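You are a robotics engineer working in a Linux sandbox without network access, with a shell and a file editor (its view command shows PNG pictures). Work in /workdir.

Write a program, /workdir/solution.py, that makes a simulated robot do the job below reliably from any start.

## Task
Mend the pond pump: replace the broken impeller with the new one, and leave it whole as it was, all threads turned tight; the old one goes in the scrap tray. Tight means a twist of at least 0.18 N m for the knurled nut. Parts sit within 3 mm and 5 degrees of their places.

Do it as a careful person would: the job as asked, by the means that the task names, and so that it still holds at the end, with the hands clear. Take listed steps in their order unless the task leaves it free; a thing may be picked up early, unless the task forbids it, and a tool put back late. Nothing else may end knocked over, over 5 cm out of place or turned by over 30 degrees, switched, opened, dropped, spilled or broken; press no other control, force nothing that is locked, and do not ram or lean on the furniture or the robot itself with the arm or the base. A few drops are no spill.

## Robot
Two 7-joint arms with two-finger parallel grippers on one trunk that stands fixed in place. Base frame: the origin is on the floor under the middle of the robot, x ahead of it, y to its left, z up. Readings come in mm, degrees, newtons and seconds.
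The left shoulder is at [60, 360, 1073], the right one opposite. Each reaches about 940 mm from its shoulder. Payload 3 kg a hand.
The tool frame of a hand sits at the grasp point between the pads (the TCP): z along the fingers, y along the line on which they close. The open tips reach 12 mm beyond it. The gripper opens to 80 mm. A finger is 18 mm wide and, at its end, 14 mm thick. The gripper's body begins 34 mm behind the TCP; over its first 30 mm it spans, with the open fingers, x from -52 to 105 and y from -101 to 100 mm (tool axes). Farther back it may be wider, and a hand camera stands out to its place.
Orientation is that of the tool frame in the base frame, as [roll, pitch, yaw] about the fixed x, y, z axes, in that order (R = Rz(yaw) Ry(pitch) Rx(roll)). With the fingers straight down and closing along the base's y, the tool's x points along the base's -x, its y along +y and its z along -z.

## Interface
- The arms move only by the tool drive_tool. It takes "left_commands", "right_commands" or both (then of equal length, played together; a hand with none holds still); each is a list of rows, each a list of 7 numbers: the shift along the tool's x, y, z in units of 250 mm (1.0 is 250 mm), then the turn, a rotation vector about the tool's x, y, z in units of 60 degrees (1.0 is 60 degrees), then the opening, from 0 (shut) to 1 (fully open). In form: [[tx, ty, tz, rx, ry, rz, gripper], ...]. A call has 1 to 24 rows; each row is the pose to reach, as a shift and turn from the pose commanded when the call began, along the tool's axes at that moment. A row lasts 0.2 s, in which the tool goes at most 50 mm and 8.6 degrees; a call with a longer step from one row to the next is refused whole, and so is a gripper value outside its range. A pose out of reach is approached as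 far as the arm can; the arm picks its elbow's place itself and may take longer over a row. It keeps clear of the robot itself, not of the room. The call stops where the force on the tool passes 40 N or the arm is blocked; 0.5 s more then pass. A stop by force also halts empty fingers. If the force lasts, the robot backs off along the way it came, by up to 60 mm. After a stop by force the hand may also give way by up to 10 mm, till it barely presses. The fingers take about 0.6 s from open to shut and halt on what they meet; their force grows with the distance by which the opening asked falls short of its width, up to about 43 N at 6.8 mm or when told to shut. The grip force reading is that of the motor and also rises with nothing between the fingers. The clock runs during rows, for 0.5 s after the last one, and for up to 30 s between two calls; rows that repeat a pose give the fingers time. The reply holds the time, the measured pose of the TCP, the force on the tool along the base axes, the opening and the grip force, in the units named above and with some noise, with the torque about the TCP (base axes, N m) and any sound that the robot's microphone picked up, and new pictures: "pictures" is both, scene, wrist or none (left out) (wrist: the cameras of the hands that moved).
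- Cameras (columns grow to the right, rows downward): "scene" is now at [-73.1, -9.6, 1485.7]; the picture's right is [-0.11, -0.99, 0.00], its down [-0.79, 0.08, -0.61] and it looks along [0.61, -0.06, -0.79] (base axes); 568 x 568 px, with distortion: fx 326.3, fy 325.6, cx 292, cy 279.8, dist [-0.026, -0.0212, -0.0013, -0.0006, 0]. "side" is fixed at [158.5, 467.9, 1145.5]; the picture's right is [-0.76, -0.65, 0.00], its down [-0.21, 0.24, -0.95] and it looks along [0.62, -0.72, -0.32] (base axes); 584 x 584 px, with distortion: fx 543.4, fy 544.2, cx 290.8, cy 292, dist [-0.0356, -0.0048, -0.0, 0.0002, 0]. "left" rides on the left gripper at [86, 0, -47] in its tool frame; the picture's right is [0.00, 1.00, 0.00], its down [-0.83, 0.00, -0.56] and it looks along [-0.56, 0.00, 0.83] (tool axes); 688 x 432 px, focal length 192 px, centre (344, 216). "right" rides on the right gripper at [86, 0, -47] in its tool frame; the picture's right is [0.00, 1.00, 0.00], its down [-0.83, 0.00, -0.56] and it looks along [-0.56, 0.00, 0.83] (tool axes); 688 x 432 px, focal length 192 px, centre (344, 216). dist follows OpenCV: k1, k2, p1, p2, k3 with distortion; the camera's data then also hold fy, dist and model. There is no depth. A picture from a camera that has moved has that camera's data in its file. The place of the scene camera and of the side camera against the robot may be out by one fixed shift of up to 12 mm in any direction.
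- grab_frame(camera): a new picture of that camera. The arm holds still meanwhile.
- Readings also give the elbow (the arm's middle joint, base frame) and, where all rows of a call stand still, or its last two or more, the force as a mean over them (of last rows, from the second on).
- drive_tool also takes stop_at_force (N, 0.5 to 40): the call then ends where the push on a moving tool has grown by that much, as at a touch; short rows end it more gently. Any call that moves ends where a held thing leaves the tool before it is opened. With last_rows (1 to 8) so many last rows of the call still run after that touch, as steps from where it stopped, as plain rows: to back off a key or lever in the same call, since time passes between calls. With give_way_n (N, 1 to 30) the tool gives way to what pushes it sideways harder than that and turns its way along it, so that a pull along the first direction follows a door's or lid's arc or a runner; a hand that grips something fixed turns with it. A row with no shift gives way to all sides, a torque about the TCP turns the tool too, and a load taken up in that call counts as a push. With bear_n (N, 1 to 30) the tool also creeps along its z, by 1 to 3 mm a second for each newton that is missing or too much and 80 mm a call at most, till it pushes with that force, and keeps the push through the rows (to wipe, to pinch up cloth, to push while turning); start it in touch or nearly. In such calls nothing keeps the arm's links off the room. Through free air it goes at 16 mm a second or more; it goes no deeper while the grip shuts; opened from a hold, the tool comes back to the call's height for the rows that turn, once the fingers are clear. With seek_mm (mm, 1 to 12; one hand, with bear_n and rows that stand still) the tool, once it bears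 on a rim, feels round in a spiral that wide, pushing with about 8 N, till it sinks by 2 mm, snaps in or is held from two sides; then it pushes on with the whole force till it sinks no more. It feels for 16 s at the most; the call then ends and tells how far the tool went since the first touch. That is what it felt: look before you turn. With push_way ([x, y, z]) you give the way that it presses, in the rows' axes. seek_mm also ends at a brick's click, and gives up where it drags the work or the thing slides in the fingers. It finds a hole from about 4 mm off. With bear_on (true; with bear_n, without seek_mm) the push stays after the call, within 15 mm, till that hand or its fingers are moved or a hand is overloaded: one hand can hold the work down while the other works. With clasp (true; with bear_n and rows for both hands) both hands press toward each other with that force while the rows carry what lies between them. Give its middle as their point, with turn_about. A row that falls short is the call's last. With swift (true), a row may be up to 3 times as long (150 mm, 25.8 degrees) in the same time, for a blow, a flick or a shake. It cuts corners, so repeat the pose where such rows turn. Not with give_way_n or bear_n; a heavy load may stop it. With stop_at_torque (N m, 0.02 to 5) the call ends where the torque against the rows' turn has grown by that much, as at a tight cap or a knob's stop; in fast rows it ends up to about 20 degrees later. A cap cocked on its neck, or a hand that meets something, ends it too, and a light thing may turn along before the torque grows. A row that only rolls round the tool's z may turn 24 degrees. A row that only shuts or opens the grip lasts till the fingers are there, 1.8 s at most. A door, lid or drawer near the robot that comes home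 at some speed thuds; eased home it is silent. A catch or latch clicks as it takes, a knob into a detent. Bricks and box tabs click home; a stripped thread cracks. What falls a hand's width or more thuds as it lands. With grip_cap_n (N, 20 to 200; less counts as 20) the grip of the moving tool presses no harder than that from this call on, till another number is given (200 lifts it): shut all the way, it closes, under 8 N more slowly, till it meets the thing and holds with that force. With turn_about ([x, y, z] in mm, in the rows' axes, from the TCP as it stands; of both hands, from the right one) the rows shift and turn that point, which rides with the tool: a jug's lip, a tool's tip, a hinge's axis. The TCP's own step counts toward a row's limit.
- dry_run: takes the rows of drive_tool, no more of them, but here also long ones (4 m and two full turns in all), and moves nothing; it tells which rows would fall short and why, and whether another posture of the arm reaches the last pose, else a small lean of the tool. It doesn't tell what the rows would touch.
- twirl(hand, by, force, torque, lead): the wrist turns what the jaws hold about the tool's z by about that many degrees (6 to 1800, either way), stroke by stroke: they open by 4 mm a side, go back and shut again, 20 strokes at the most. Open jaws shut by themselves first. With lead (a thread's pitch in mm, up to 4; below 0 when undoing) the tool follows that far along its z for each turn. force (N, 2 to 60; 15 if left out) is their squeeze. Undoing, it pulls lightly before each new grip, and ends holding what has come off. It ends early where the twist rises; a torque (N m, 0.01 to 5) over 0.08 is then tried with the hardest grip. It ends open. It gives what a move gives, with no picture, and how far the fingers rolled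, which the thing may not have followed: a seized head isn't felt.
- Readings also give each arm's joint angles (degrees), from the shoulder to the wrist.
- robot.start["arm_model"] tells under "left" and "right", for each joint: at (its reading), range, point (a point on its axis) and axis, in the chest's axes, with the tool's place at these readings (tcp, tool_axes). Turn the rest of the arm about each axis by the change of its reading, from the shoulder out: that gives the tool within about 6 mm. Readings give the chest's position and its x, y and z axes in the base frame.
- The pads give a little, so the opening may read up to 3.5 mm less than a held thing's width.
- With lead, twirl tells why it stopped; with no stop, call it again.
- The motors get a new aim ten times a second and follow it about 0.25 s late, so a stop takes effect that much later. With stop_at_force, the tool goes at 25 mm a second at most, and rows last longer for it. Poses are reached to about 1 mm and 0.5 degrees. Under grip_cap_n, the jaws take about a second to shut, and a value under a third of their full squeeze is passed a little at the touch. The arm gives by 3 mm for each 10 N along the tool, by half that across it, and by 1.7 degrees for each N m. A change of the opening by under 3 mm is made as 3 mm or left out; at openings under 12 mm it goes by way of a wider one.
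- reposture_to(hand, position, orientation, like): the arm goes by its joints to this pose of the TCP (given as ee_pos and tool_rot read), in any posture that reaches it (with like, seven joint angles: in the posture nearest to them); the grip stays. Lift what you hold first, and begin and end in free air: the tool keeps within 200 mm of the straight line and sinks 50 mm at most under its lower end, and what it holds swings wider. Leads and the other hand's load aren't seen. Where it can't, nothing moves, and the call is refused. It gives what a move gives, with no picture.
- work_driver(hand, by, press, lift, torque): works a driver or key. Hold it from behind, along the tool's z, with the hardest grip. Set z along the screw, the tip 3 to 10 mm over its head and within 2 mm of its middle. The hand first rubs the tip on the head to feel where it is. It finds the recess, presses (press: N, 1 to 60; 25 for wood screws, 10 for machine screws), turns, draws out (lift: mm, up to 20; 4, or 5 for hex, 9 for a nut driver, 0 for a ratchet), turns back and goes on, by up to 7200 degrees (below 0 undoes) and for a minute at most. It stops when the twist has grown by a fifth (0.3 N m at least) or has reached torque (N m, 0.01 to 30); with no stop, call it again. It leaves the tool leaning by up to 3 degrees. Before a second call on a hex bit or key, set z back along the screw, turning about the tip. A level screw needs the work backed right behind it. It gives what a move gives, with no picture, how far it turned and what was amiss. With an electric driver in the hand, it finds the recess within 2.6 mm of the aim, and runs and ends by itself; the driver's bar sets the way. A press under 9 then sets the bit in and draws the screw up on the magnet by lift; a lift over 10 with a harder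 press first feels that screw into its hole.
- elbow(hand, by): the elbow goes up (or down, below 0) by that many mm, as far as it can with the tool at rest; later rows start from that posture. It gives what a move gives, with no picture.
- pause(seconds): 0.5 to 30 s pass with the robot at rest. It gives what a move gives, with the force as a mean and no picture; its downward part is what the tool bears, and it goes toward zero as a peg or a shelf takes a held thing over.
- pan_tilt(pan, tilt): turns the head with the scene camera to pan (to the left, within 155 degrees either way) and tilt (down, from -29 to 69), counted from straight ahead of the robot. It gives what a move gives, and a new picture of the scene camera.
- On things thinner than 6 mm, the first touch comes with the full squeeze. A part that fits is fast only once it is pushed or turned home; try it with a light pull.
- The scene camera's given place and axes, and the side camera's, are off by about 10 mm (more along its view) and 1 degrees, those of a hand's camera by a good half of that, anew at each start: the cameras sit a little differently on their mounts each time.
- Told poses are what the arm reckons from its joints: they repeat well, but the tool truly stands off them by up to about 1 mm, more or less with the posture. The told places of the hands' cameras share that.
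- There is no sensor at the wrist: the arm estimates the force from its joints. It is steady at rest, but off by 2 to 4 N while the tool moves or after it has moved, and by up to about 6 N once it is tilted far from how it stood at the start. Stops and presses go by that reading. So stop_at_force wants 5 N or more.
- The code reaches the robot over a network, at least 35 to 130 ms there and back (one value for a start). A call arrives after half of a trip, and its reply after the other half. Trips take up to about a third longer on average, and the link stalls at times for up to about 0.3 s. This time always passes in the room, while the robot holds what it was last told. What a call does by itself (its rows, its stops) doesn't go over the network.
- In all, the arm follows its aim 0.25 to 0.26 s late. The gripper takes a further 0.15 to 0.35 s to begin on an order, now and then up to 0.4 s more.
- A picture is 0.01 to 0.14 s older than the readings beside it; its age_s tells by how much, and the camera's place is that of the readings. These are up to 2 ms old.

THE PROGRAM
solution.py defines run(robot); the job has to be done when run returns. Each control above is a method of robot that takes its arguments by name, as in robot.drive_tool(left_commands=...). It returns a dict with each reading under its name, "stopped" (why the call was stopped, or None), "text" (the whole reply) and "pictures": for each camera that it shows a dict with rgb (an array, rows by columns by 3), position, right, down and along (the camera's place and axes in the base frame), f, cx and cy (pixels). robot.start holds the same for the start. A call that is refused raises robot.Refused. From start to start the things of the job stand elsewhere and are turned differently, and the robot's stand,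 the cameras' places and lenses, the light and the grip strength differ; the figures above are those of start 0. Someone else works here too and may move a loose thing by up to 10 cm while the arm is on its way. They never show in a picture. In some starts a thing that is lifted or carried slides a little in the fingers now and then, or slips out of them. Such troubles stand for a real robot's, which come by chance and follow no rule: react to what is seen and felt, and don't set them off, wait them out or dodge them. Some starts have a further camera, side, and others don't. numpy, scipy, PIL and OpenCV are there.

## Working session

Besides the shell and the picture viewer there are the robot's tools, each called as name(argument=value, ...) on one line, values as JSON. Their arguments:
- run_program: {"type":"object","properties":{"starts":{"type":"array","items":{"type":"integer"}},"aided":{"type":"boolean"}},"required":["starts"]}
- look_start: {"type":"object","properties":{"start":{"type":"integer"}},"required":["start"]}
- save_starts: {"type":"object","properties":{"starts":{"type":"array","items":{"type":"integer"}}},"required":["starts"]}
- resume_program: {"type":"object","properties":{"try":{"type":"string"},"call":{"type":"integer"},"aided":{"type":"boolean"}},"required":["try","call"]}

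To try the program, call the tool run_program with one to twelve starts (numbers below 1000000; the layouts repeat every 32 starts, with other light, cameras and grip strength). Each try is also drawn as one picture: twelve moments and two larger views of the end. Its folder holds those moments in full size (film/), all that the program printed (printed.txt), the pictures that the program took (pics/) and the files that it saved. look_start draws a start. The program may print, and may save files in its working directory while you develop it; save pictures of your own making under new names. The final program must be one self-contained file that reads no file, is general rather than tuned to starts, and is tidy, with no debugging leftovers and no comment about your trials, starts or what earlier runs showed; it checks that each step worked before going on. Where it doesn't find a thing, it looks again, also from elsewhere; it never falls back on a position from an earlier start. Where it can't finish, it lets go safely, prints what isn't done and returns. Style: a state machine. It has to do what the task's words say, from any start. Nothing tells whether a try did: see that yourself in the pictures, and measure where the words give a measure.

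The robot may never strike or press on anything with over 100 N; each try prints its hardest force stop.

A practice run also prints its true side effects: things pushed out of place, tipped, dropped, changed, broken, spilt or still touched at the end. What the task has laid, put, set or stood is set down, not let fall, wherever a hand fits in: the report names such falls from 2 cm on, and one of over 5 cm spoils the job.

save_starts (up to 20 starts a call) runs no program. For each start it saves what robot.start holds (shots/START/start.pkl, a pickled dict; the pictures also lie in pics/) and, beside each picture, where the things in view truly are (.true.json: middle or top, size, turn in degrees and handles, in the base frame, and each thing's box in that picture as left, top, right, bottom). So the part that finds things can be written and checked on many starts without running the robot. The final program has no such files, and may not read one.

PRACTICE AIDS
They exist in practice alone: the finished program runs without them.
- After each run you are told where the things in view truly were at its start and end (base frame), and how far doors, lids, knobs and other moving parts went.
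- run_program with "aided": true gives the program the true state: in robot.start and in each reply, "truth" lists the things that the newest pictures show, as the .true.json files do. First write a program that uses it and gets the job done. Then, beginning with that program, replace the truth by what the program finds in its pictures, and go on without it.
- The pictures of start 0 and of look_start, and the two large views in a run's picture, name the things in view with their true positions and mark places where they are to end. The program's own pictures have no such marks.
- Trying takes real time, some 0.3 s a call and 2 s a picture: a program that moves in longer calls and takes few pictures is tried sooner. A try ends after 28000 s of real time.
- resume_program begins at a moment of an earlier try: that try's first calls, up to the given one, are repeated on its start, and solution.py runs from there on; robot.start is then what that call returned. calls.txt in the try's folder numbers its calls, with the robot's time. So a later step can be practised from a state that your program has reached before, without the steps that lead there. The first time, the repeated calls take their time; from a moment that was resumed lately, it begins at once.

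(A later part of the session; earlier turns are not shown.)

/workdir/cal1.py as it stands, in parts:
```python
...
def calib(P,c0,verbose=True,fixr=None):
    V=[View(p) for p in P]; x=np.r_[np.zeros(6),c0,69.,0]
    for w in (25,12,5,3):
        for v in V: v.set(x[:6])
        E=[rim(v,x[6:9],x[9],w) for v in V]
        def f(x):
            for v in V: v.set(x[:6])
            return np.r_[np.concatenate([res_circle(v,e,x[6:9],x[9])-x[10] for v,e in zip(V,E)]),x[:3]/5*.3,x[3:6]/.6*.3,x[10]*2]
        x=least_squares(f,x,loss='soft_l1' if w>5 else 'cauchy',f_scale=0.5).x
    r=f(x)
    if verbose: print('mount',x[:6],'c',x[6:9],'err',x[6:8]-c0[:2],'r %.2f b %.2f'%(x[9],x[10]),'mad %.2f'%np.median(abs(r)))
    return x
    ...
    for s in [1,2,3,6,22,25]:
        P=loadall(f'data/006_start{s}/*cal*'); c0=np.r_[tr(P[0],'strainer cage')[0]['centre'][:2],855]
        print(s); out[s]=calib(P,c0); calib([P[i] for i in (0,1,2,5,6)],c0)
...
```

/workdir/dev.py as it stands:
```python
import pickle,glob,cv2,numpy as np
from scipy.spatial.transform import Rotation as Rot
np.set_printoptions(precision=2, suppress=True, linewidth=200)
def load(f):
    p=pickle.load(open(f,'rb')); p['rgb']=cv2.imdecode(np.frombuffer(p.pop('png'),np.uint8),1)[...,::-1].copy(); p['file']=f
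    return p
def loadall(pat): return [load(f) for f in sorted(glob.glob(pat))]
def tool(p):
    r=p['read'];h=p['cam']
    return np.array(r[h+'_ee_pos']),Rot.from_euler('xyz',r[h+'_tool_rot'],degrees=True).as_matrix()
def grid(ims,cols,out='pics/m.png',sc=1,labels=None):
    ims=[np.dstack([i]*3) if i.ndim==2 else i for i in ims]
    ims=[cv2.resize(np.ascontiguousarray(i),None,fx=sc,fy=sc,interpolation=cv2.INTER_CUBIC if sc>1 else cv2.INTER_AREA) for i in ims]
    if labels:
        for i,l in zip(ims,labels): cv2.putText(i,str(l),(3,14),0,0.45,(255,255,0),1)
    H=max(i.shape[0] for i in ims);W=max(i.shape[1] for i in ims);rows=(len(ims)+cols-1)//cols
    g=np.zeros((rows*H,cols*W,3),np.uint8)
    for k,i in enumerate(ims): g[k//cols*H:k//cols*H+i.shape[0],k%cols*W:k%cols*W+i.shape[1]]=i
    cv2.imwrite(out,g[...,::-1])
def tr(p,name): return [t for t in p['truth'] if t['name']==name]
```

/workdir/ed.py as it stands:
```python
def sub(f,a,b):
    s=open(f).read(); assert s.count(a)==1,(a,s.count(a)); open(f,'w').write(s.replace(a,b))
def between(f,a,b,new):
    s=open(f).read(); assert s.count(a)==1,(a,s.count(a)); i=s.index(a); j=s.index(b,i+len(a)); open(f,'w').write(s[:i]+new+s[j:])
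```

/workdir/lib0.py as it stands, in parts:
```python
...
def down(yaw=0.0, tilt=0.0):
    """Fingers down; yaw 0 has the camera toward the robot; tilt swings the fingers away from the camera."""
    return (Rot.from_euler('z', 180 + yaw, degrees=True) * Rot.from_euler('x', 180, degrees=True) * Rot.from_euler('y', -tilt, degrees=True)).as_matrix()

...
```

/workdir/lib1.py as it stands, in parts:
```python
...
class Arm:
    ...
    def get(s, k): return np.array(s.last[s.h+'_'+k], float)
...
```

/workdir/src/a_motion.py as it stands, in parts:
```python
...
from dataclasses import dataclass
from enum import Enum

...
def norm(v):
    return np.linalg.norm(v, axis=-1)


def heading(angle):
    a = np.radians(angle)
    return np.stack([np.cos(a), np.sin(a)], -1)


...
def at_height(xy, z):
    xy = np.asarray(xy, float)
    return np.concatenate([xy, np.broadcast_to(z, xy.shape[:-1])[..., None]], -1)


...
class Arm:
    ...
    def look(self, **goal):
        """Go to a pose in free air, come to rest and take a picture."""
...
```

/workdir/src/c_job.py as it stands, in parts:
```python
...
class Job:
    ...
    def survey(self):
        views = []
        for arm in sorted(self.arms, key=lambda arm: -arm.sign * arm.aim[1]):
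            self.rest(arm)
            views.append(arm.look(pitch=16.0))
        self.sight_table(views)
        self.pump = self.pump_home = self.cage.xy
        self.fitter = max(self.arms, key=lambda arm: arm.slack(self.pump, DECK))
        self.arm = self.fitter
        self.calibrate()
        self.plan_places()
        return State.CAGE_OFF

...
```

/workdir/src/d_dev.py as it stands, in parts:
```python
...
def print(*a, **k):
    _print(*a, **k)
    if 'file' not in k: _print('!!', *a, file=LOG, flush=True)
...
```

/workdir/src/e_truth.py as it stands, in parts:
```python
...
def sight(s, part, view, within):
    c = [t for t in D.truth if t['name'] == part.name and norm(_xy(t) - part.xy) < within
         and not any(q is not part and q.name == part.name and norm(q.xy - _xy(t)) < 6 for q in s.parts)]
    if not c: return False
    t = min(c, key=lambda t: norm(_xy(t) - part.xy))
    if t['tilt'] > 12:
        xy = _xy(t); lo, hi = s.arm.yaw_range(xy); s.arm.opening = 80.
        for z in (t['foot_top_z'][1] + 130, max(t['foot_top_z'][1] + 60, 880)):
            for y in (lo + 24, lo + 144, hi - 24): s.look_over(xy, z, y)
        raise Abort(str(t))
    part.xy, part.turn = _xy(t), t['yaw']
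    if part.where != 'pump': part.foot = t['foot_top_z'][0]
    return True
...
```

View /workdir/pics/m.png

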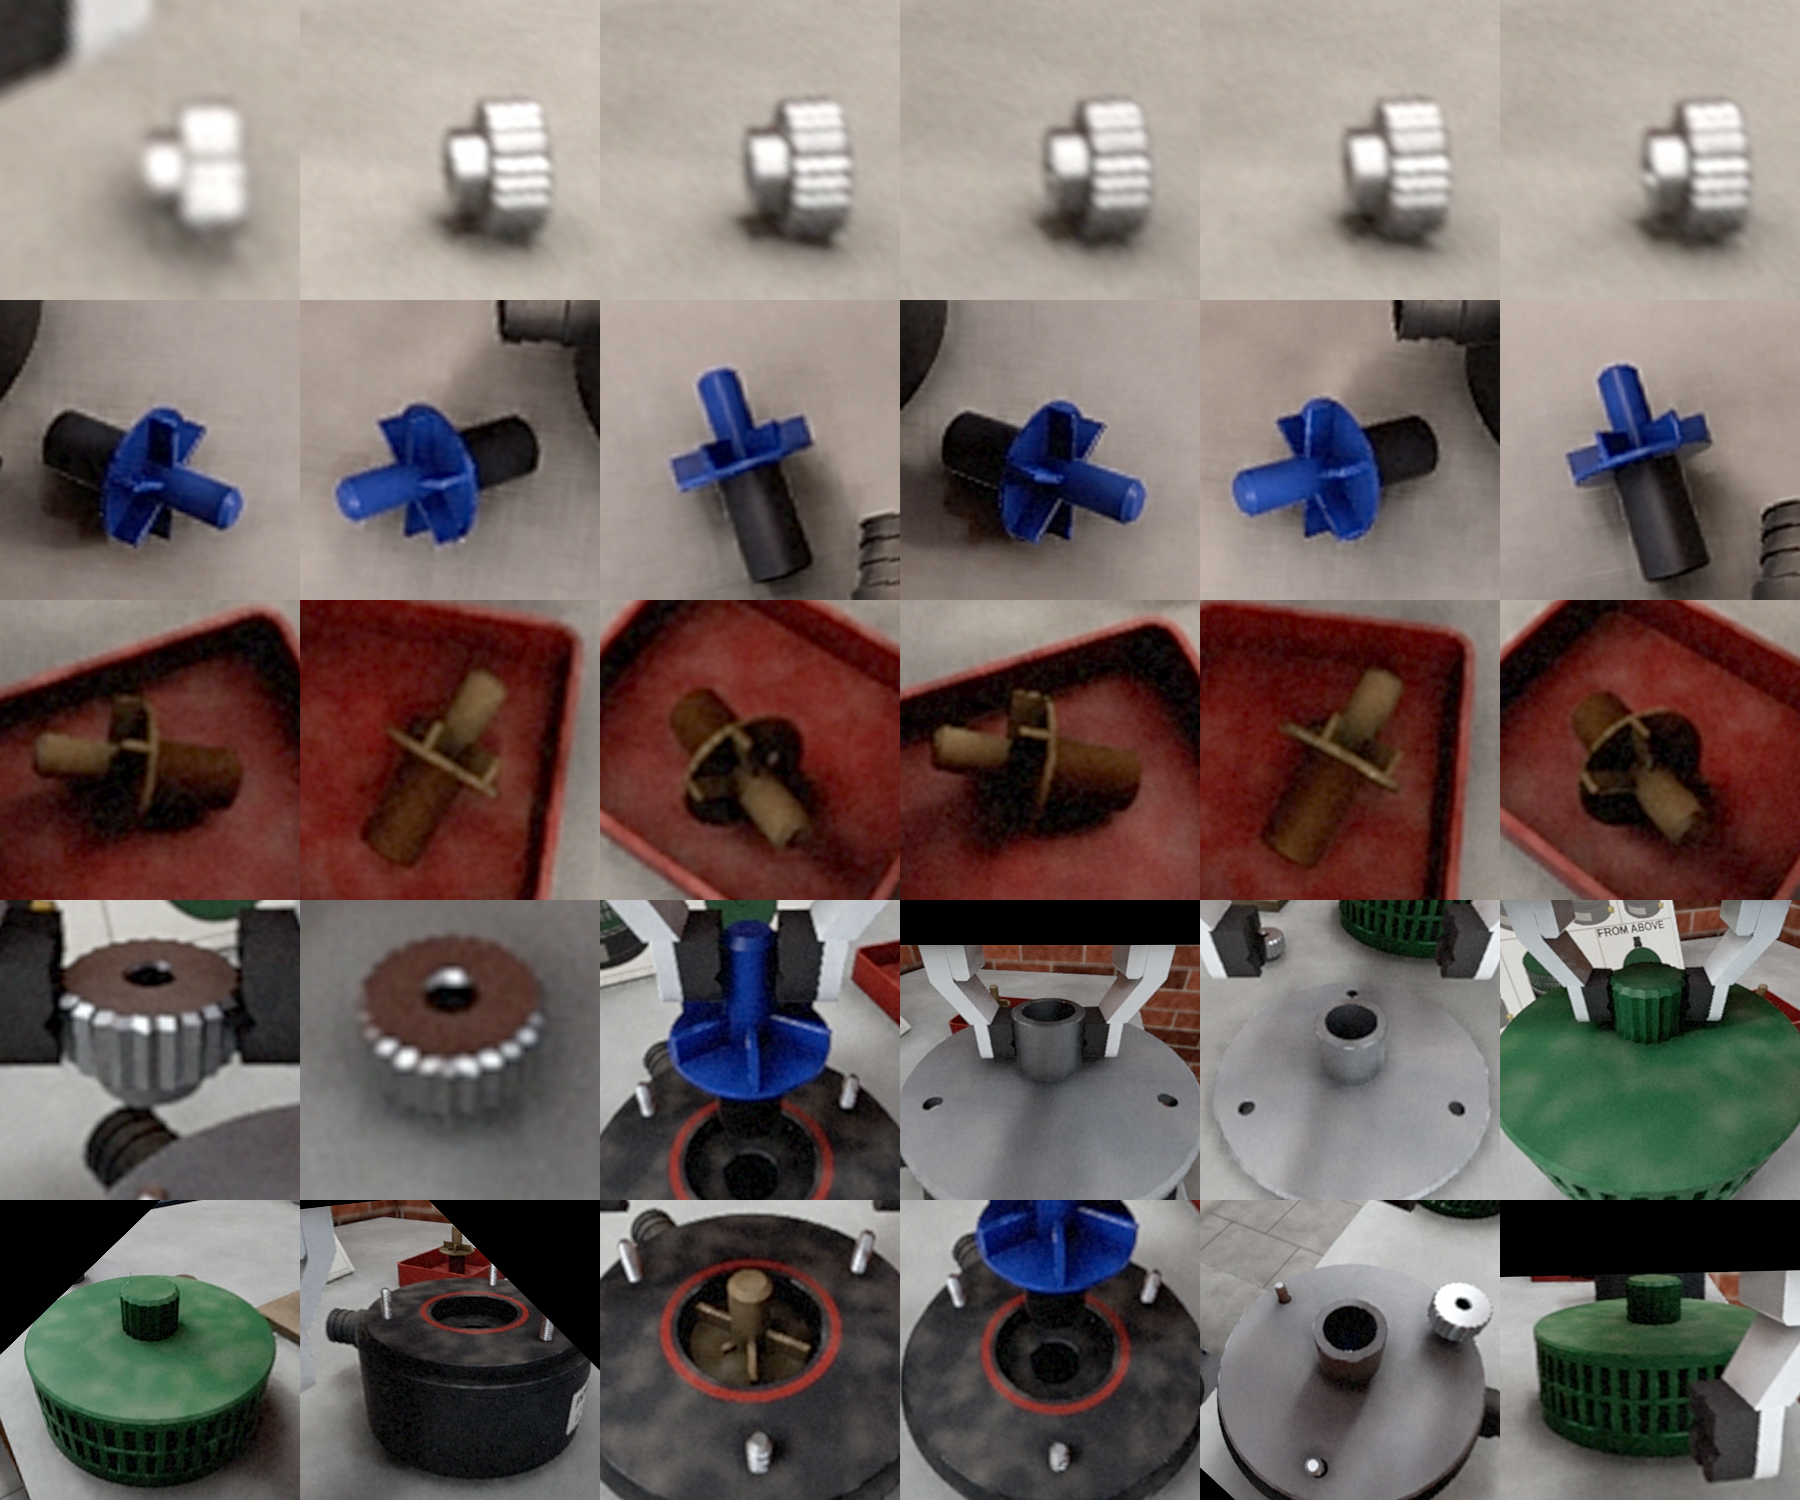

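```bash
cd /workdir && cp -r src src_v1 && cat > src/b_vision.py <<'E'


# ---------------------------------------------------------------- seeing

def blur(image, sigma):
    return cv2.GaussianBlur(image, (0, 0), sigma)


def sample(image, pixels):
    """An image's values at pixels of any array shape; zero outside it."""
    flat = pixels.reshape(-1, 2).astype(np.float32)
    block = np.resize(flat, (len(flat) // 1024 + 1, 1024, 2))
    values = cv2.remap(image, block, None, cv2.INTER_LINEAR)
    return values.reshape(block.size // 2, -1)[:len(flat)].reshape(pixels.shape[:-1] + image.shape[2:])


class View:
    """A hand camera's picture, with the camera's place, its edges and its colours."""

    FINGER_TIPS = np.array([0.0, 31.0, 92.0])   # in the camera's told axes

    def __init__(self, picture, mount=None):
        self.focal = picture['f']
        self.centre = np.array([picture['cx'], picture['cy']]) - 0.5
        self.told_place = np.array(picture['position'], float)
        axes = np.stack([picture['right'], picture['down'], picture['along']], 1)
        self.told_axes = Rotation.from_matrix(axes)
        self.remount(np.zeros(6) if mount is None else mount)

        rgb = blur(np.asarray(picture['rgb'], np.float32), 0.8)
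        low, high = np.percentile(rgb.min(2), (75, 92))
        self.rgb = rgb / rgb[(rgb.min(2) >= low) & (rgb.min(2) <= high)].mean(0)
        self.down, self.right = np.gradient(np.sqrt(self.rgb + 0.15), axis=(0, 1))
        xx, yy, xy = [(a * b).mean(2) for a, b in
                      ((self.right, self.right), (self.down, self.down), (self.right, self.down))]
        self.grain = 2.5 * np.sqrt(np.percentile(xx + yy, 35))
        self.busy = np.sqrt(blur(xx + yy, 1.5))
        strength = self.busy ** 2 + self.grain ** 2
        # edges by their doubled angle, whichever side is the darker, and by their signed slope
        self.edges = np.dstack([(xx - yy) / strength, 2 * xy / strength,
                                self.right.mean(2) / np.sqrt(strength), self.down.mean(2) / np.sqrt(strength)])
        self.soft_edges = blur(self.edges, 1.3)

    def remount(self, mount):
        """Allow for the camera's shift and turn on its mount."""
        self.place = self.told_place + self.told_axes.apply(mount[:3])
        self.axes = (self.told_axes * Rotation.from_rotvec(mount[3:], degrees=True)).as_matrix()
        self.last_row = self.pixel(self.told_place + self.told_axes.apply(self.FINGER_TIPS))[1]

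    def pixel(self, points):
        local = (points - self.place) @ self.axes
        return local[..., :2] / np.maximum(local[..., 2:], 1.0) * self.focal + self.centre

    def ground(self, pixels, z):
        """Where the rays through pixels meet the level z."""
        ray = at_height((pixels - self.centre) / self.focal, 1.0) @ self.axes.T
        return self.place[:2] + ray[..., :2] * (z - self.place[2]) / np.minimum(ray[..., 2:], -1e-3)

    def tinted(self, tint):
        """Mask of the pixels that have a named look."""
        red, green, blue = np.moveaxis(blur(self.rgb, 1.0) + 0.04, 2, 0)
        return {'green': (green > 1.25 * red) & (green > 1.15 * blue),
                'blue': (blue > 1.7 * red) & (blue > 1.45 * green),
                'red': (red > 1.9 * green) & (red > 1.9 * blue),
                'brown': (red > 1.3 * blue) & (red < 1.7 * green) & (red > green) & (blue < 0.5),
                'dark': (np.maximum(red, green) < 0.4),
                'glinting': (self.busy > 0.012) & (green > 0.25) & (blue > 0.25)}[tint]


class Figure:
    """How a round thing looks, and the means to find it in pictures.

    Its stance is x, y, z of the middle of its underside, the bearing that
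    its axis tilts toward, and that tilt.
    """

    def __init__(self, tint, anchor, drums, rings, rests=(0,)):
        self.tint, self.anchor = tint, anchor   # its colour at this height on its axis
        self.drums = drums                      # radius, bottom, top, samples on each flank
        self.rests = rests                      # tilts at which it can lie on a level top
        points = []                             # radius, bearing, height, darker inside, flank
        for radius, height, samples, darker in rings:
            points += [(radius, 360 * (k + 0.5) / samples, height, darker, 0) for k in range(samples)]
        for radius, bottom, top, samples in drums:
            for height in np.linspace(bottom, top, samples + 2)[1:-1]:
                points += [(radius, 0, height, 0, flank) for flank in (-1, 1)]
        self.radius, self.angle, self.height, self.darker, self.flank = np.array(points, float).T

    @staticmethod
    def axis(stance):
        cos, sin = np.moveaxis(heading(stance[..., 4]), -1, 0)
        return at_height(heading(stance[..., 3]) * sin[..., None], cos)

    def rest_height(self, tilt):
        cos, sin = heading(tilt)
        return max(radius * abs(sin) - z * cos for radius, *ends, _ in self.drums for z in ends)

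    def outline(self, view, stance):
        """Pixels on its edges, their outward normals, and which of them are in sight."""
        foot, axis = stance[..., None, :3], self.axis(stance)[..., None, :]
        eye_up = ((view.place - foot) * axis).sum(-1)
        front = view.place - foot - eye_up[..., None] * axis
        eye_out = norm(front) + 1e-6
        front = front / eye_out[..., None]
        side = np.cross(axis, front)
        angle = np.radians(self.angle) + self.flank * np.arccos(np.minimum(self.radius / eye_out, 1))
        cos, sin = np.cos(angle), np.sin(angle)
        outward = cos[..., None] * front + sin[..., None] * side
        points = foot + self.radius[:, None] * outward + self.height[:, None] * axis
        pixels = view.pixel(points)
        along = view.pixel(points + np.where(self.flank[:, None], axis, np.cross(axis, outward))) - pixels
        normals = along[..., ::-1] * (1, -1) / (norm(along)[..., None] + 1e-9)
        normals *= np.sign(((view.pixel(points + outward) - pixels) * normals).sum(-1, keepdims=True))

        seen = (pixels > 2).all(-1) & (pixels < (2 * view.centre[0] - 2, view.last_row)).all(-1)
        seen &= (self.flank == 0) | (eye_out > self.radius)
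        x, y = self.radius * cos, self.radius * sin
        nearest = (self.radius ** 2 - x * eye_out) / ((eye_out - x) ** 2 + y ** 2 + 1e-9)
        for radius, bottom, top, _ in self.drums:
            ends = [np.clip((z - self.height) / (eye_up - self.height + 1e-6), 0, 1)
                    for z in (bottom + 0.01, top - 0.01)]
            share = np.clip(nearest, np.minimum(*ends), np.maximum(*ends))
            passes = np.hypot(x + share * (eye_out - x), y - share * y)
            seen &= (ends[0] == ends[1]) | (passes > radius - 1e-4)
        return pixels, normals, seen

    def score(self, view, stance, soft=False):
        """How well the picture's edges follow its outline: about 1 at best, 0 by chance."""
        pixels, normals, seen = self.outline(view, stance)
        edges = sample(view.soft_edges if soft else view.edges, pixels)
        x, y = np.moveaxis(normals, -1, 0)
        either = edges[..., 0] * (x * x - y * y) + edges[..., 1] * 2 * x * y
        signed = edges[..., 2] * x + edges[..., 3] * y
        votes = np.where(self.darker, self.darker * signed, either).clip(-1, 1)
        return (votes * seen).sum(-1) / np.maximum(seen.sum(-1), 0.45 * len(self.radius))

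    def match(self, view, stance, span):
        """The picture's edge points near its outline, with their normals scaled by trust."""
        pixels, normals, seen = self.outline(view, stance)
        steps = np.arange(-span, span + 0.1, 0.25)
        trail = pixels[:, None] + normals[:, None] * steps[:, None]
        slope = (sample(view.right, trail) * normals[:, None, :1]
                 + sample(view.down, trail) * normals[:, None, 1:])
        slope = np.where(self.darker[:, None], self.darker[:, None] * slope.mean(2), norm(slope) / 3 ** 0.5)
        slope = ndimage.gaussian_filter1d(slope, 2, axis=1, mode='nearest')
        peaks = slope[:, 1:-1] * (slope[:, 1:-1] > np.maximum(slope[:, :-2], slope[:, 2:]))
        best = (peaks * np.exp(-(steps[1:-1] / span) ** 2)).argmax(1)
        rows = np.arange(len(pixels))
        trust = seen * np.clip(peaks[rows, best] / (2 * view.grain), 0, 1)
        return trail[rows, best + 1], normals * trust[:, None]

    def misfit(self, view, stance, match):
        found, normals = match
        return ((self.outline(view, stance)[0] - found) * normals).sum(-1)

    def refine(self, views, stance, leeway, spans=(4, 2.5)):
        """Fit a stance to the edges in views; `leeway` tells how far each of its numbers may be off."""
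        change, leeway = np.zeros(5), np.array(leeway, float)
        for span in spans:
            matches = [self.match(view, stance + change * leeway, span) for view in views]
            change = solve(lambda c: np.concatenate(
                [self.misfit(view, stance + c * leeway, match) for view, match in zip(views, matches)], -1), change)
        return stance + change * leeway

    def find(self, view, near, within, floors, tilts=(0,), allowed=None):
        """Stances on any of some levels that fit the picture, each with its score, the best first."""
        pixels = 2.0 * np.argwhere(view.tinted(self.tint)[:int(view.last_row):2, ::2])[:, ::-1]
        stances = []
        for floor, tilt in product(floors, tilts):
            for turn in range(0, 360, 20 if tilt % 180 else 360):
                stance = np.array([0, 0, floor + self.rest_height(tilt), turn, tilt])
                anchor = self.anchor * self.axis(stance)
                xy = view.ground(pixels, stance[2] + anchor[2])
                xy = xy[norm(xy - near) < within]
                xy = xy[allowed(xy)] if allowed else xy
                stances.append(stance + np.pad(xy - anchor[:2], ((0, 0), (0, 3))))
        stances, found = np.concatenate(stances), []
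        batches = np.array_split(stances, len(stances) // 1000 + 1)
        scores = np.concatenate([self.score(view, batch, soft=True) for batch in batches])
        while len(found) < 6 and scores.max(initial=0) > 0.15:
            stance = stances[scores.argmax()]
            alike = norm(stances[:, :3] - stance[:3]) + 15 * norm(self.axis(stances) - self.axis(stance)) < 9
            scores[alike | (scores < 0.6 * scores.max())] = 0
            stance = self.refine([view], stance, (5, 5, 0, 15, 0))
            found.append((float(self.score(view, stance)), stance))
        return sorted(found, key=lambda entry: -entry[0])


def solve(misfits, guess):
    """Robust least squares for numbers scaled so that their likely size is 1."""
    unit = np.eye(len(guess))
    for scale in (2.0, 0.7):
        base = misfits(guess)
        slopes = np.stack([misfits(guess + 0.01 * step) - base for step in unit], 1) / 0.01
        change = 0 * guess
        for _ in range(8):
            weighted = slopes.T / (1 + ((base + slopes @ change) / scale) ** 2)
            change = -np.linalg.solve(weighted @ slopes + 0.5 * unit, weighted @ base + 0.5 * guess)
        guess = guess + change
    return guess


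def find_mount(figure, sightings):
    """A camera's shift and turn on its mount, from views of one thing and its stance in each."""
    views, stances = zip(*sightings)
    leeway = np.array([5, 5, 5, 0.6, 0.6, 0.6, 20, 20, 0.5, 15, 0])
    start = np.r_[np.zeros(6), stances[0]]

    def misfits(change):
        numbers = start + change * leeway
        for view in views:
            view.remount(numbers[:6])
        return np.concatenate([figure.misfit(view, numbers[6:], match) for view, match in zip(views, matches)])

    change = np.zeros(11)
    for _ in range(3):
        matches = [figure.match(view, stance, 2.5) for view, stance in zip(views, stances)]
        change = solve(misfits, solve(misfits, change))
        misfits(change)
        stances = [(start + change * leeway)[6:]] * len(views)
    return (change * leeway)[:6], stances[0]


CAGE_LOOK = Figure('green', 60, [(69, 0, 51, 4), (16, 51, 75, 3)],
                   [(69, 51, 90, 0), (15.5, 75, 16, 0)])
COVER_LOOK = Figure('dark', 32, [(64, 0, 6, 0), (15, 6, 32, 3)],
                    [(64, 6, 60, 0), (15, 32, 16, 0), (11, 32, 30, 1)])
HOUSING_LOOK = Figure('dark', 70, [(66, 0, 70, 0)], [(66, 70, 40, 0), (30.5, 70, 40, 0), (27, 70, 40, 0)])
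NUT_LOOK = Figure('glinting', 12, [(7, 0, 7, 2), (12.7, 7, 17, 3)],
                  [(12.7, 17, 28, 0), (12.7, 7, 20, 0), (7, 0, 12, 0), (3.3, 17, 12, 1), (3.3, 0, 12, 1)],
                  rests=(0, 49, 90, 180))
NEW_LOOK, OLD_LOOK = (Figure(tint, 60, [(10, 0, 35, 8), (23, 35, 37, 0), (7, 37, 68, 8)],
                             [(10, 0, 16, 0), (23, 37, 36, 0), (6.5, 68, 16, 0)], rests=(0, 70, 128))
                      for tint in ('blue', 'brown'))
STUD_LOOK = Figure('glinting', 8, [(3, 0, 11, 5)], [(3, 11, 8, 0)])
HOLE_LOOK = Figure('dark', 0, [], [(3.7, 0, 16, 1)])
E
sed -i 's/^from enum import Enum/from enum import Enum\nfrom itertools import product/; /least_squares/d' src/a_motion.py
cat > vis.py <<'E'
from dev import *
import time,os
exec(open('src/a_motion.py').read()); exec(open('src/b_vision.py').read())
def draw(p,v,items,sc=3,half=None):
    im=cv2.resize((255*(p['rgb']/255.)**0.7).astype(np.uint8),None,fx=sc,fy=sc,interpolation=cv2.INTER_CUBIC); A=[]
    for f,s in items:
        px,n,seen=f.outline(v,s); A.append(px)
        for q in px[seen]: cv2.circle(im,tuple(np.round((q+.5)*sc-.5).astype(int).tolist()),1,(255,255,0),-1)
    if half==0: return im
    A=np.concatenate(A); c=(A.max(0)+A.min(0))/2*sc; h=int((half or np.ptp(A,axis=0).max()/2+10)*sc)
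    return cv2.resize(cv2.getRectSubPix(im,(2*h,2*h),tuple(c.tolist())),(300,300),interpolation=cv2.INTER_AREA)
E
cat > vcal.py <<'E'
from vis import *
import cal1
out={}
for d in sorted(glob.glob('data/01[34]_*')):
    P=[p for p in loadall(d+'/v*.pkl') if 'calibrate' in p['tag']]
    for cam in ('left','right'):
        Q=[p for p in P if p['cam']==cam]
        if len(Q)<4: continue
        t=tr(Q[0],'strainer cage')[0]; c=np.array(t['centre'][:2]); z=t['foot_top_z'][0]; t0=time.time(); S=[]; sc=[]
        for p in Q:
            v=View(p); f=CAGE_LOOK.find(v,c,25,[z-8,z,z+8])
            if f and f[0][0]>0.3: s=CAGE_LOOK.refine([v],f[0][1],(5,5,5,0,0)); S.append((v,s)); sc.append(CAGE_LOOK.score(v,s))
        z0=S[0][1][2]
        m,s=find_mount(CAGE_LOOK,S)
        print(d[5:],cam[0],m,s[:3]-np.r_[c,z],np.array(sc),np.array([CAGE_LOOK.score(v,s) for v,_ in S]),'%.1fs'%(time.time()-t0))
        x=cal1.calib(Q,np.r_[c,z+51],False); print('             ',x[:6],x[6:9]-np.r_[c,z+51],x[9:])
        out[d,cam]=m
pickle.dump(out,open('data/mounts.pkl','wb'))
E
python3 vcal.py
```

```text
013_start0 r [-0.43 -0.31 -3.39 -0.29  0.68 -0.45] [ 0.81 -0.66 -2.61] [0.78 0.79 0.77 0.83 0.83 0.56] [0.78 0.81 0.85 0.86 0.81 0.95] 1.5s
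              [-0.71  0.3  -4.03 -0.43  0.76 -0.37] [ 0.59 -0.41 -0.41] [68.24 -0.07]
013_start2 l [ 1.8   5.23  1.28 -0.23  0.73 -0.43] [ 0.37  0.2  -3.61] [0.81 0.83 0.72 0.85 0.83 0.9 ] [0.84 0.82 0.78 0.86 0.85 0.89] 1.3s
              [ 1.69  5.74  0.89 -0.23  0.74 -0.31] [ 0.3   0.47 -2.4 ] [68.79 -0.48]
013_start24 r [ 0.45 -0.89  3.3   0.36  0.1  -0.34] [-0.11 -0.21  1.92] [0.82 0.71 0.9  0.83 0.85 0.52] [0.82 0.83 0.87 0.86 0.86 0.8 ] 1.2s
              [-0.25 -3.4   6.22 -0.37  0.32 -0.23] [-0.27  0.15  1.38] [67.15  0.66]
013_start5 l [-5.31  3.25  1.45 -0.51  0.27  0.79] [ 0.34  0.27 -2.16] [0.84 0.49 0.48 0.75 0.49 0.5 ] [0.82 0.83 0.81 0.82 0.9  0.87] 1.4s
              [-5.14  3.59  1.62 -0.6   0.2   0.86] [ 0.11  0.49 -0.81] [68.19 -0.05]Traceback (most recent call last):
  File "/workdir/vcal.py", line 13, in <module>
    z0=S[0][1][2]
       ~^^^
IndexError: list index out of range
```

```bash
cd /workdir && cat > vt.py <<'E'
from vis import *
import collections
R=collections.defaultdict(list)
for d in sorted(glob.glob('data/01[34]_*')):
  for p in loadall(d+'/v*.pkl'):
    v=View(p)
    for t in p['truth']:
        if 'centre' not in t or t['tilt']>5: continue
        c=np.r_[t['centre'][:2],t['foot_top_z'][0]]
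        a={'strainer cage':60,'new impeller':55,'broken impeller':58,'pump cover':32,'scrap tray':20,'knurled nut':12,'parts board':10}.get(t['name'])
        if not a: continue
        px=v.pixel(c+a*UP)
        if 20<px[0]<660 and 20<px[1]<255 and norm(c[:2]-tool(p)[0][:2])<(400 if a in (10,20) else 60) and (p['parts'][1]['where']!='pump' or 'impeller' not in t['name']) and (p['parts'][0]['where']!='pump' or a not in (32,12)):
            R[t['name']].append(np.r_[sample(blur(v.rgb,1.),px)+.04,sample(v.busy,px)*100,v.grain*100])
for k,x in R.items():
    x=np.array(x); r,g,b=x.T[:3]
    print(k,len(x)); 
    for n,y in (('g',g),('g/r',g/r),('g/b',g/b),('r/b',r/b),('busy',x[:,3]),('grain',x[:,4])): print('   ',n,np.percentile(y,[0,2,10,50,90,98,100]))
E
python3 vt.py
```

```text
strainer cage 142
    g [0.06 0.1  0.17 0.44 0.54 0.63 0.63]
    g/r [1.27 1.36 1.52 1.75 2.17 3.04 3.47]
    g/b [1.3  1.33 1.43 1.62 1.8  2.   2.1 ]
    r/b [0.54 0.66 0.78 0.9  1.01 1.21 1.3 ]
    busy [0.35 0.46 0.6  1.16 3.64 7.04 8.37]
    grain [0.46 0.5  0.63 0.84 1.02 1.22 1.32]
scrap tray 196
    g [0.05 0.05 0.06 0.15 0.27 0.33 0.6 ]
    g/r [0.19 0.2  0.21 0.26 0.71 0.77 0.83]
    g/b [0.94 1.01 1.14 1.27 1.56 1.91 2.07]
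    r/b [1.54 1.7  2.1  4.73 6.19 6.96 7.4 ]
    busy [ 0.33  0.43  0.66  1.1   3.02  5.28 10.7 ]
    grain [0.51 0.57 0.66 0.83 1.09 1.3  1.61]
parts board 163
    g [0.1  0.11 0.15 0.28 0.96 1.01 1.04]
    g/r [0.51 0.53 0.56 0.74 0.84 0.92 1.62]
    g/b [1.23 1.23 1.31 1.54 2.17 2.25 2.37]
    r/b [0.94 1.34 1.55 2.07 3.82 4.19 4.29]
    busy [ 0.91  1.02  1.29  7.29 11.72 13.63 14.87]
    grain [0.39 0.43 0.47 0.8  1.02 1.22 1.32]
pump cover 220
    g [0.04 0.05 0.05 0.07 0.31 0.56 0.63]
    g/r [0.79 0.81 0.89 0.99 1.1  2.86 3.4 ]
    g/b [0.32 0.77 0.87 0.98 1.12 1.86 2.13]
    r/b [0.2  0.63 0.78 0.98 1.18 1.36 1.68]
    busy [ 0.22  0.33  0.59  1.46  7.16  8.72 13.3 ]
    grain [0.4  0.44 0.59 0.8  0.98 1.06 1.26]
knurled nut 283
    g [0.06 0.07 0.14 0.42 1.07 1.44 1.63]
    g/r [0.58 0.6  0.65 0.92 1.5  1.98 2.28]
    g/b [0.84 0.92 0.95 1.01 1.44 1.68 1.88]
    r/b [0.74 0.8  0.92 1.06 1.75 2.08 2.24]
    busy [ 0.27  0.39  0.93  5.88 14.01 19.51 21.33]
    grain [0.33 0.45 0.57 0.78 0.95 1.06 1.21]
broken impeller 44
    g [0.07 0.07 0.09 0.28 0.53 0.59 0.61]
    g/r [0.53 0.58 0.6  0.75 0.94 1.02 1.02]
    g/b [0.94 0.94 0.96 1.41 1.62 1.86 2.04]
    r/b [0.92 0.92 1.12 1.9  2.57 3.04 3.13]
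    busy [0.6  0.63 0.91 2.93 4.73 6.99 7.17]
    grain [0.46 0.48 0.66 0.83 1.08 1.21 1.36]
new impeller 23
    g [0.05 0.06 0.09 0.27 0.49 0.84 0.87]
    g/r [0.67 0.77 0.98 1.71 2.47 2.83 3.  ]
    g/b [0.22 0.23 0.27 0.4  0.98 1.09 1.17]
    r/b [0.1  0.1  0.1  0.23 0.99 1.45 1.75]
    busy [0.22 0.26 0.34 1.52 3.55 5.57 6.95]
    grain [0.37 0.4  0.48 0.84 1.06 1.19 1.23]
```

```bash
cd /workdir && python3 -c "
from vis import *
P=[p for p in loadall('data/014_start0/v*.pkl') if 'calibrate' in p['tag']]
print([(p['cam'],p['file'][-16:],tr(p,'strainer cage')[:1]) for p in P if p['cam']=='left'][:2])
grid([p['rgb'] for p in P],4,sc=0.6)"
```

```text
[('left', '/v022_new_in.pkl', [{'name': 'strainer cage', 'centre': [599.0, -459.0, 777.0], 'size': [139.0, 138.0, 75.0], 'yaw': -157.0, 'tilt': 0, 'foot_top_z': [740.0, 815.0]}]), ('left', '/v023_new_in.pkl', [{'name': 'strainer cage', 'centre': [599.0, -459.0, 777.0], 'size': [139.0, 138.0, 75.0], 'yaw': -157.0, 'tilt': 0, 'foot_top_z': [740.0, 815.0]}])]
```

View /workdir/pics/m.png

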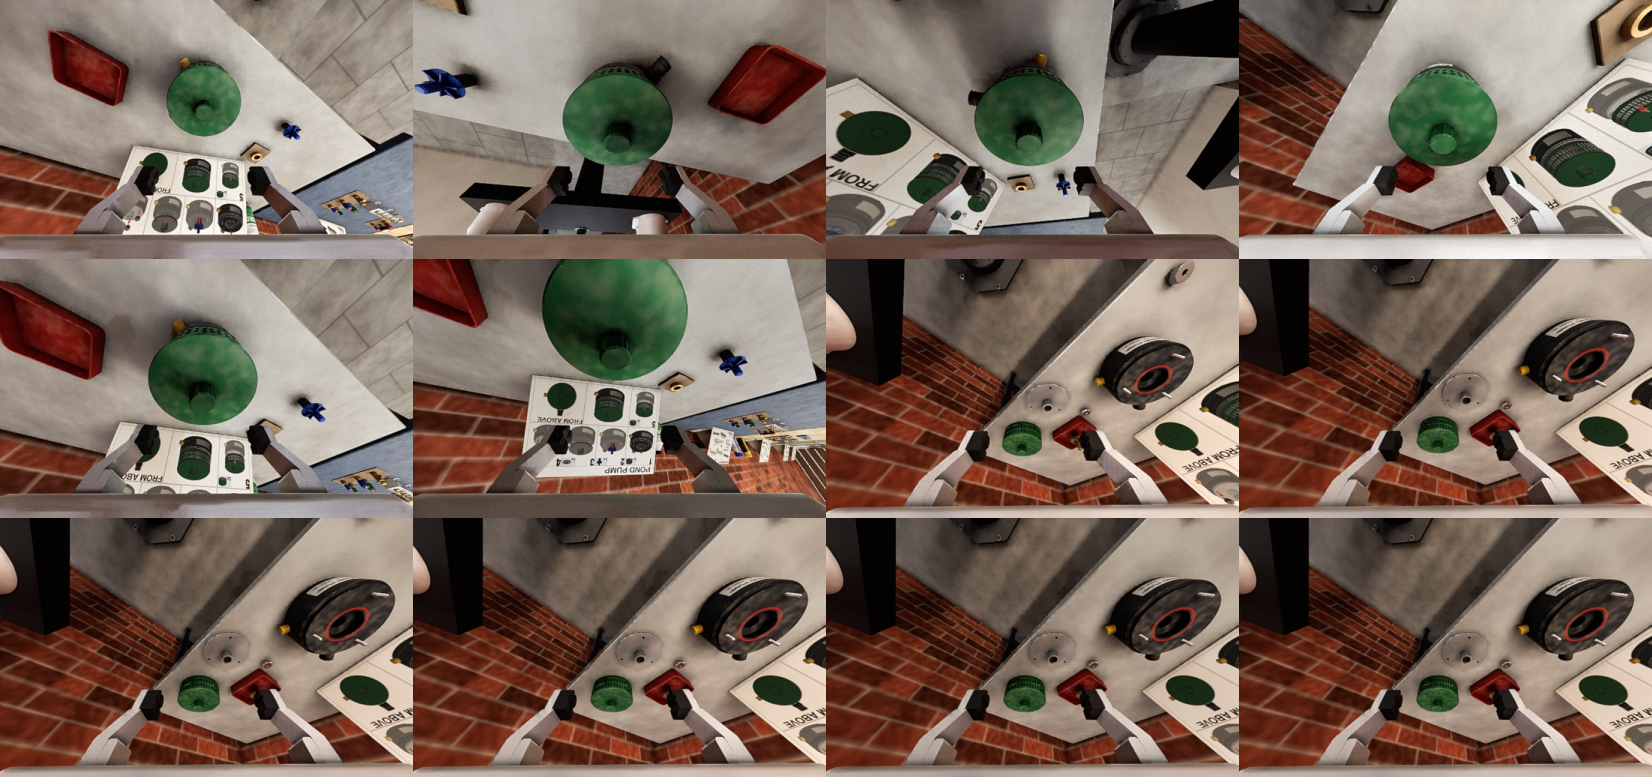

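```bash
cd /workdir && cat > vcal2.py <<'E'
from vis import *
def fig(g): return Figure('green', 60, [(g[4], 0, g[1], 4), (g[5], g[1], g[3], 3)], [(g[0], g[1], 90, 0), (g[2], g[3], 16, 0)])
g=np.array([68.,51,15.5,75,68,16]); sets=[]
for d in sorted(glob.glob('data/01[34]_*'))+sorted(glob.glob('data/006*')):
    P=[p for p in loadall(d+'/v*.pkl') if 'calibrate' in p['tag']] if '006' not in d else loadall(d+'/*cal*')
    for cam in ('left','right'):
        Q=[p for p in P if p['cam']==cam]
        if len(Q)<4: continue
        t=tr(Q[0],'strainer cage')[0]; c=np.array(t['centre'][:2]); z=t['foot_top_z'][0]
        if max(norm(tool(p)[0][:2]-c) for p in Q[:5])>80: continue
        sets.append((d,cam,[p['file'] for p in Q],c,z))
for it in range(3):
    H=np.eye(6)*.01; B=np.zeros(6); out={}
    for d,cam,F,c,z in sets:
        f=fig(g); S=[]
        for p in map(load,F):
            v=View(p); r=f.find(v,c,25,[z-8,z,z+8])
            if r and r[0][0]>0.3: S.append((v,f.refine([v],r[0][1],(5,5,5,0,0))))
        S[0][1][2]=z; S[0]=(S[0][0],f.refine([S[0][0]],S[0][1],(5,5,0,0,0),(8,4)))
        m,s=find_mount(f,S); V=[v for v,_ in S]; M=[f.match(v,s,2.5) for v in V]
        def res(x):
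            ff=fig(g+x[8:]); 
            for v in V: v.remount(m+x[:6])
            return np.r_[np.concatenate([ff.misfit(v,np.r_[s[:2]+x[6:8],z,0,0],k) for v,k in zip(V,M)]),(m+x[:6])/[5,5,5,.6,.6,.6]*.7]
        r0=res(np.zeros(14)); J=np.stack([res(e*1e-3)-r0 for e in np.eye(14)],1)/1e-3; x=np.zeros(14)
        for _ in range(6):
            w=1/(1+((r0+J@x)/.7)**2); A=J.T*w@J; b=J.T*w@r0; x=-np.linalg.solve(A+1e-3*np.eye(14),b)
        K=A[8:,:8]@np.linalg.inv(A[:8,:8]); H+=A[8:,8:]-K@A[:8,8:]; B+=b[8:]-K@b[:8]
        out[d,cam]=m
        if it==2: print(d[5:],cam[0],m,s[:3]-np.r_[c,z],'own',g+x[8:],'mad %.2f'%np.median(abs(r0[r0!=0])))
    g=g-np.linalg.solve(H,B); print(g)
pickle.dump(out,open('data/mounts.pkl','wb')); print(np.mean(list(out.values()),0),np.std(list(out.values()),0))
E
python3 vcal2.py
```

```text
[68.71 50.14 15.52 73.84 68.91 15.86]
[68.7  50.36 15.49 73.97 68.9  15.8 ]
013_start0 r [-0.38 -0.5  -3.84 -0.53  0.66 -0.39] [ 0.65 -0.63 -0.71] own [68.65 49.99 15.44 73.52 68.68 15.8 ] mad 0.55
013_start2 l [ 1.84  6.07  0.48 -0.3   0.72 -0.44] [ 0.3   0.23 -1.11] own [68.71 48.87 15.65 72.56 69.08 15.82] mad 0.68
013_start24 r [ 0.32 -3.51  6.31  0.01  0.15 -0.38] [-0.08 -0.2  -0.15] own [68.28 51.11 15.41 74.36 68.53 15.82] mad 0.28
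013_start5 l [-5.28  3.7   1.2  -0.57  0.26  0.8 ] [ 0.32  0.27 -0.38] own [68.57 50.1  15.54 73.75 68.91 15.7 ] mad 0.33
014_start0 r [ 0.04  0.37 -4.14 -0.4   0.5  -0.23] [ 0.52 -0.66 -0.11] own [68.7  50.27 15.41 73.93 68.84 15.81] mad 0.25
014_start1 l [ 1.1   1.08  4.22 -0.3   0.31 -0.07] [-0.56  0.26 -0.24] own [69.64 48.   15.55 72.12 70.23 16.16] mad 0.30
014_start13 l [-1.12 -0.83  4.35  0.17  0.81 -0.09] [ 0.34  0.27 -0.15] own [68.6  50.32 15.56 73.98 69.01 15.65] mad 0.26
014_start2 l [ 1.93  6.    0.57 -0.3   0.66 -0.32] [ 0.25  0.29 -1.28] own [68.76 48.51 15.63 72.32 69.18 15.75] mad 0.72
014_start22 r [ 4.81 -2.98 -2.78  0.45  0.15 -0.25] [ 0.12 -0.24  0.52] own [68.7  51.01 15.45 74.61 68.9  15.79] mad 0.36
014_start24 r [ 0.52 -2.92  6.11  0.16  0.02 -0.26] [-0.16 -0.17  0.09] own [68.63 50.54 15.43 74.19 69.03 15.81] mad 0.24
014_start26 l [ 0.88  2.11 -3.83 -0.51 -0.44  0.05] [ 0.01  0.26 -0.59] own [68.52 49.88 15.5  73.44 68.95 15.84] mad 0.44
014_start26 r [ 7.01  3.74 -0.27  0.22  0.08 -0.61] [-0.27  0.01  0.16] own [69.06 50.07 15.54 73.81 68.92 15.8 ] mad 0.33
014_start3 r [ -1.32   1.66 -12.45   0.27  -0.47  -0.24] [-0.54  1.32  1.82] own [67.91 54.33 15.2  78.11 68.07 15.67] mad 0.99
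014_start4 l [ 0.88 -3.99  3.28 -0.48 -0.13 -0.08] [ 0.   -0.14 -0.47] own [68.44 50.31 15.39 73.77 68.69 15.74] mad 0.43
014_start5 l [-4.76  3.58  0.85 -0.71  0.13  0.72] [0.27 0.35 0.01] own [68.92 50.03 15.61 73.53 69.28 15.8 ] mad 0.25
014_start7 r [ -4.92   1.92 -13.56   0.16   0.07   0.01] [ 0.48 -0.23 -0.12] own [68.62 50.36 15.37 74.25 68.68 15.87] mad 0.28
014_start9 l [ 1.58  6.15 -7.18  0.24  0.16  0.25] [-0.01  0.76 -0.54] own [68.92 49.25 15.51 72.96 69.21 15.8 ] mad 0.38
014_start9 r [ 6.2   0.77 -6.47  0.27 -0.26  0.85] [-0.95 -1.27 -1.08] own [68.93 48.69 15.45 72.33 68.99 15.79] mad 0.72
006_start1 l [ 0.91  0.23  4.06 -0.58  0.42 -0.37] [-0.56  0.01  0.02] own [68.23 51.3  15.38 74.55 68.38 15.76] mad 0.25
006_start2 l [ 2.7   5.78  0.36 -0.46  0.34 -0.15] [ 0.05 -0.21 -0.75] own [69.12 48.92 15.45 72.82 69.29 15.84] mad 0.61
006_start25 l [ 4.34  1.31 -1.53 -0.11 -0.28  0.04] [-0.49  0.79  0.68] own [68.63 51.52 15.43 74.74 68.77 15.84] mad 0.54
006_start3 r [ -2.33   1.88 -13.65   0.09  -0.16  -0.3 ] [-0.64  1.18  3.24] own [69.02 53.91 15.49 77.62 69.04 15.93] mad 1.39
006_start6 r [-7.   -1.8  -3.31 -0.26  0.31 -0.33] [-0.8  -0.67 -0.2 ] own [68.68 50.08 15.43 73.66 68.93 15.77] mad 0.34
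[68.69 50.47 15.48 74.03 68.91 15.81]
[ 0.35  1.3  -1.79 -0.15  0.17 -0.08] [3.49 3.05 5.73 0.34 0.35 0.38]
```

```bash
cd /workdir && python3 - <<'E'
from ed import *
sub('src/b_vision.py',"""Figure('green', 60, [(69, 0, 51, 4), (16, 51, 75, 3)],
                   [(69, 51, 90, 0), (15.5, 75, 16, 0)])""","""Figure('green', 60, [(68.7, 0, 50.5, 4), (15.8, 50.5, 74, 3)],
                   [(68.7, 50.5, 90, 0), (15.5, 74, 16, 0)])""")
E
cat > t2.py <<'E'
from vis import *
M=pickle.load(open('data/mounts.pkl','rb'))
for d,cam in (('data/006_start3','right'),('data/014_start3','right'),('data/014_start2','left'),('data/014_start13','left')):
    print(d,M[d,cam])
    for p in loadall(d+'/*.pkl'):
        if p['cam']!=cam or not tr(p,'strainer cage'): continue
        t=tr(p,'strainer cage')[0]; c=np.r_[t['centre'][:2],t['foot_top_z'][0],0,0]
        if norm(c[:2]-tool(p)[0][:2])>100 or c[2]!=802: continue
        v=View(p,M[d,cam]); s=CAGE_LOOK.refine([v],c,(5,5,5,0,0)); m=CAGE_LOOK.misfit(v,s,CAGE_LOOK.match(v,s,2.5))
        print(p['f'],np.round(p['read'][cam+'_joint angles']),np.round(tool(p)[0]-c[:3]),(s-c)[:3],'mad %.2f'%np.median(abs(m[m!=0])))
E
python3 t2.py
```

```text
data/006_start3 [ -2.33   1.88 -13.65   0.09  -0.16  -0.3 ]
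191.5 [17. 45. 11. 62. -8. 73.  4.] [ -1.   0. 197.] [-0.41  1.77  1.83] mad 0.50
191.5 [26. 49. -3. 68.  3. 64. 88.] [ -1.  -1. 112.] [-0.76  1.2   3.23] mad 0.50
191.5 [  8.  51.  25.  68. -22.  65. -81.] [ -1.  -1. 113.] [-0.65  1.06  3.18] mad 0.25
191.5 [   0.   55.   38.   67.  -33.   68. -167.] [ -1.  -0. 113.] [-0.24  1.17  3.49] mad 0.50
191.5 [ -10.   40.   45.   86.  -30.   66. -163.] [-56. -25. 178.] [-0.86  1.05  4.1 ] mad 0.25
191.5 [ 14.  40.  12.  90. -14.  27.   8.] [ 17.   8. 138.] [-0.5   1.09  2.81] mad 0.50
191.5 [ 16.  49.  13.  68. -11.  64.   5.] [ -1.   0. 113.] [-0.83  0.91  3.28] mad 0.25
191.5 [ 16.  53.  12.  68. -11.  60.   5.] [ 1. -1. 69.] [-0.93  0.47  1.69] mad 0.75
191.5 [ 16.  53.  12.  68. -11.  60.   5.] [-0.  1. 69.] [-1.08  0.38  1.61] mad 0.75
data/014_start3 [ -1.32   1.66 -12.45   0.27  -0.47  -0.24]
191.5 [ 15.  46.  14.  61. -11.  74.   5.] [  0.  -0. 200.] [0.19 2.08 0.33] mad 0.50
191.5 [   2.   54.   36.   66.  -31.   68. -152.] [  0.   0. 120.] [-0.36  1.3   2.07] mad 0.50
191.5 [ 12.  50.  18.  67. -16.  65. -38.] [  0.  -0. 120.] [-0.6   1.27  1.85] mad 0.25
191.5 [25. 48. -2. 68.  2. 64. 74.] [ -0.  -0. 120.] [-0.64  1.36  2.01] mad 0.50
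191.5 [17. 49. 10. 67. -9. 65.  4.] [  0.  -0. 120.] [-0.65  1.21  1.76] mad 0.25
191.5 [ 14.  39.  11.  88. -13.  30.   8.] [ 18.   8. 145.] [-0.86  0.62  1.42] mad 0.50
191.5 [ 16.  50.  12.  67. -10.  65.   5.] [ -0.   0. 114.] [-0.6   1.35  1.89] mad 0.25
data/014_start2 [ 1.93  6.    0.57 -0.3   0.66 -0.32]
191.5 [11. 49. 10. 55. -8. 76.  3.] [-13.   3. 199.] [ 0.23  0.27 -1.35] mad 0.25
191.5 [   1.   59.   30.   54.  -27.   72. -155.] [ -1.   0. 120.] [ 0.1   0.31 -1.68] mad 0.25
191.5 [  9.  56.  12.  54. -11.  70. -41.] [ -1.   1. 120.] [ 0.21  0.47 -1.28] mad 0.25
191.5 [19. 55. -6. 55.  5. 70. 73.] [ -2.   0. 121.] [ 0.3   0.14 -1.28] mad 0.50
191.5 [13. 55.  5. 55. -5. 70.  2.] [ -1.   1. 120.] [ 0.41  0.29 -1.44] mad 0.25
191.5 [10. 43.  8. 82. -9. 32.  5.] [ 18.  -4. 146.] [ 0.18  0.32 -1.44] mad 0.25
191.5 [12. 56.  8. 54. -7. 70.  2.] [ -0.  -0. 114.] [ 0.28  0.2  -1.35] mad 0.25
data/014_start13 [-1.12 -0.83  4.35  0.17  0.81 -0.09]
191.5 [14. 31. 10. 85. -6. 64.  3.] [ -0.  -0. 200.] [-0.23  0.3   0.06] mad 0.25
191.5 [  -5.   41.   34.   88.  -26.   58. -151.] [ -0.  -0. 120.] [ 0.23  0.2  -0.33] mad 0.28
191.5 [ 11.  36.  13.  89.  -9.  56. -40.] [ -0.  -0. 120.] [ 0.42  0.24 -0.38] mad 0.25
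191.5 [28. 36. -7. 89.  5. 55. 72.] [  0.   0. 120.] [ 0.46  0.26 -0.11] mad 0.25
191.5 [18. 36.  6. 89. -4. 55.  3.] [  1.   0. 120.] [ 0.33  0.36 -0.35] mad 0.25
191.5 [ 17.  29.   5. 106.  -6.  21.   4.] [ 18.  -7. 145.] [ 0.35  0.27 -0.26] mad 0.25
191.5 [18. 37.  6. 89. -4. 55.  3.] [  0.  -1. 114.] [ 0.21  0.15 -0.41] mad 0.25
```

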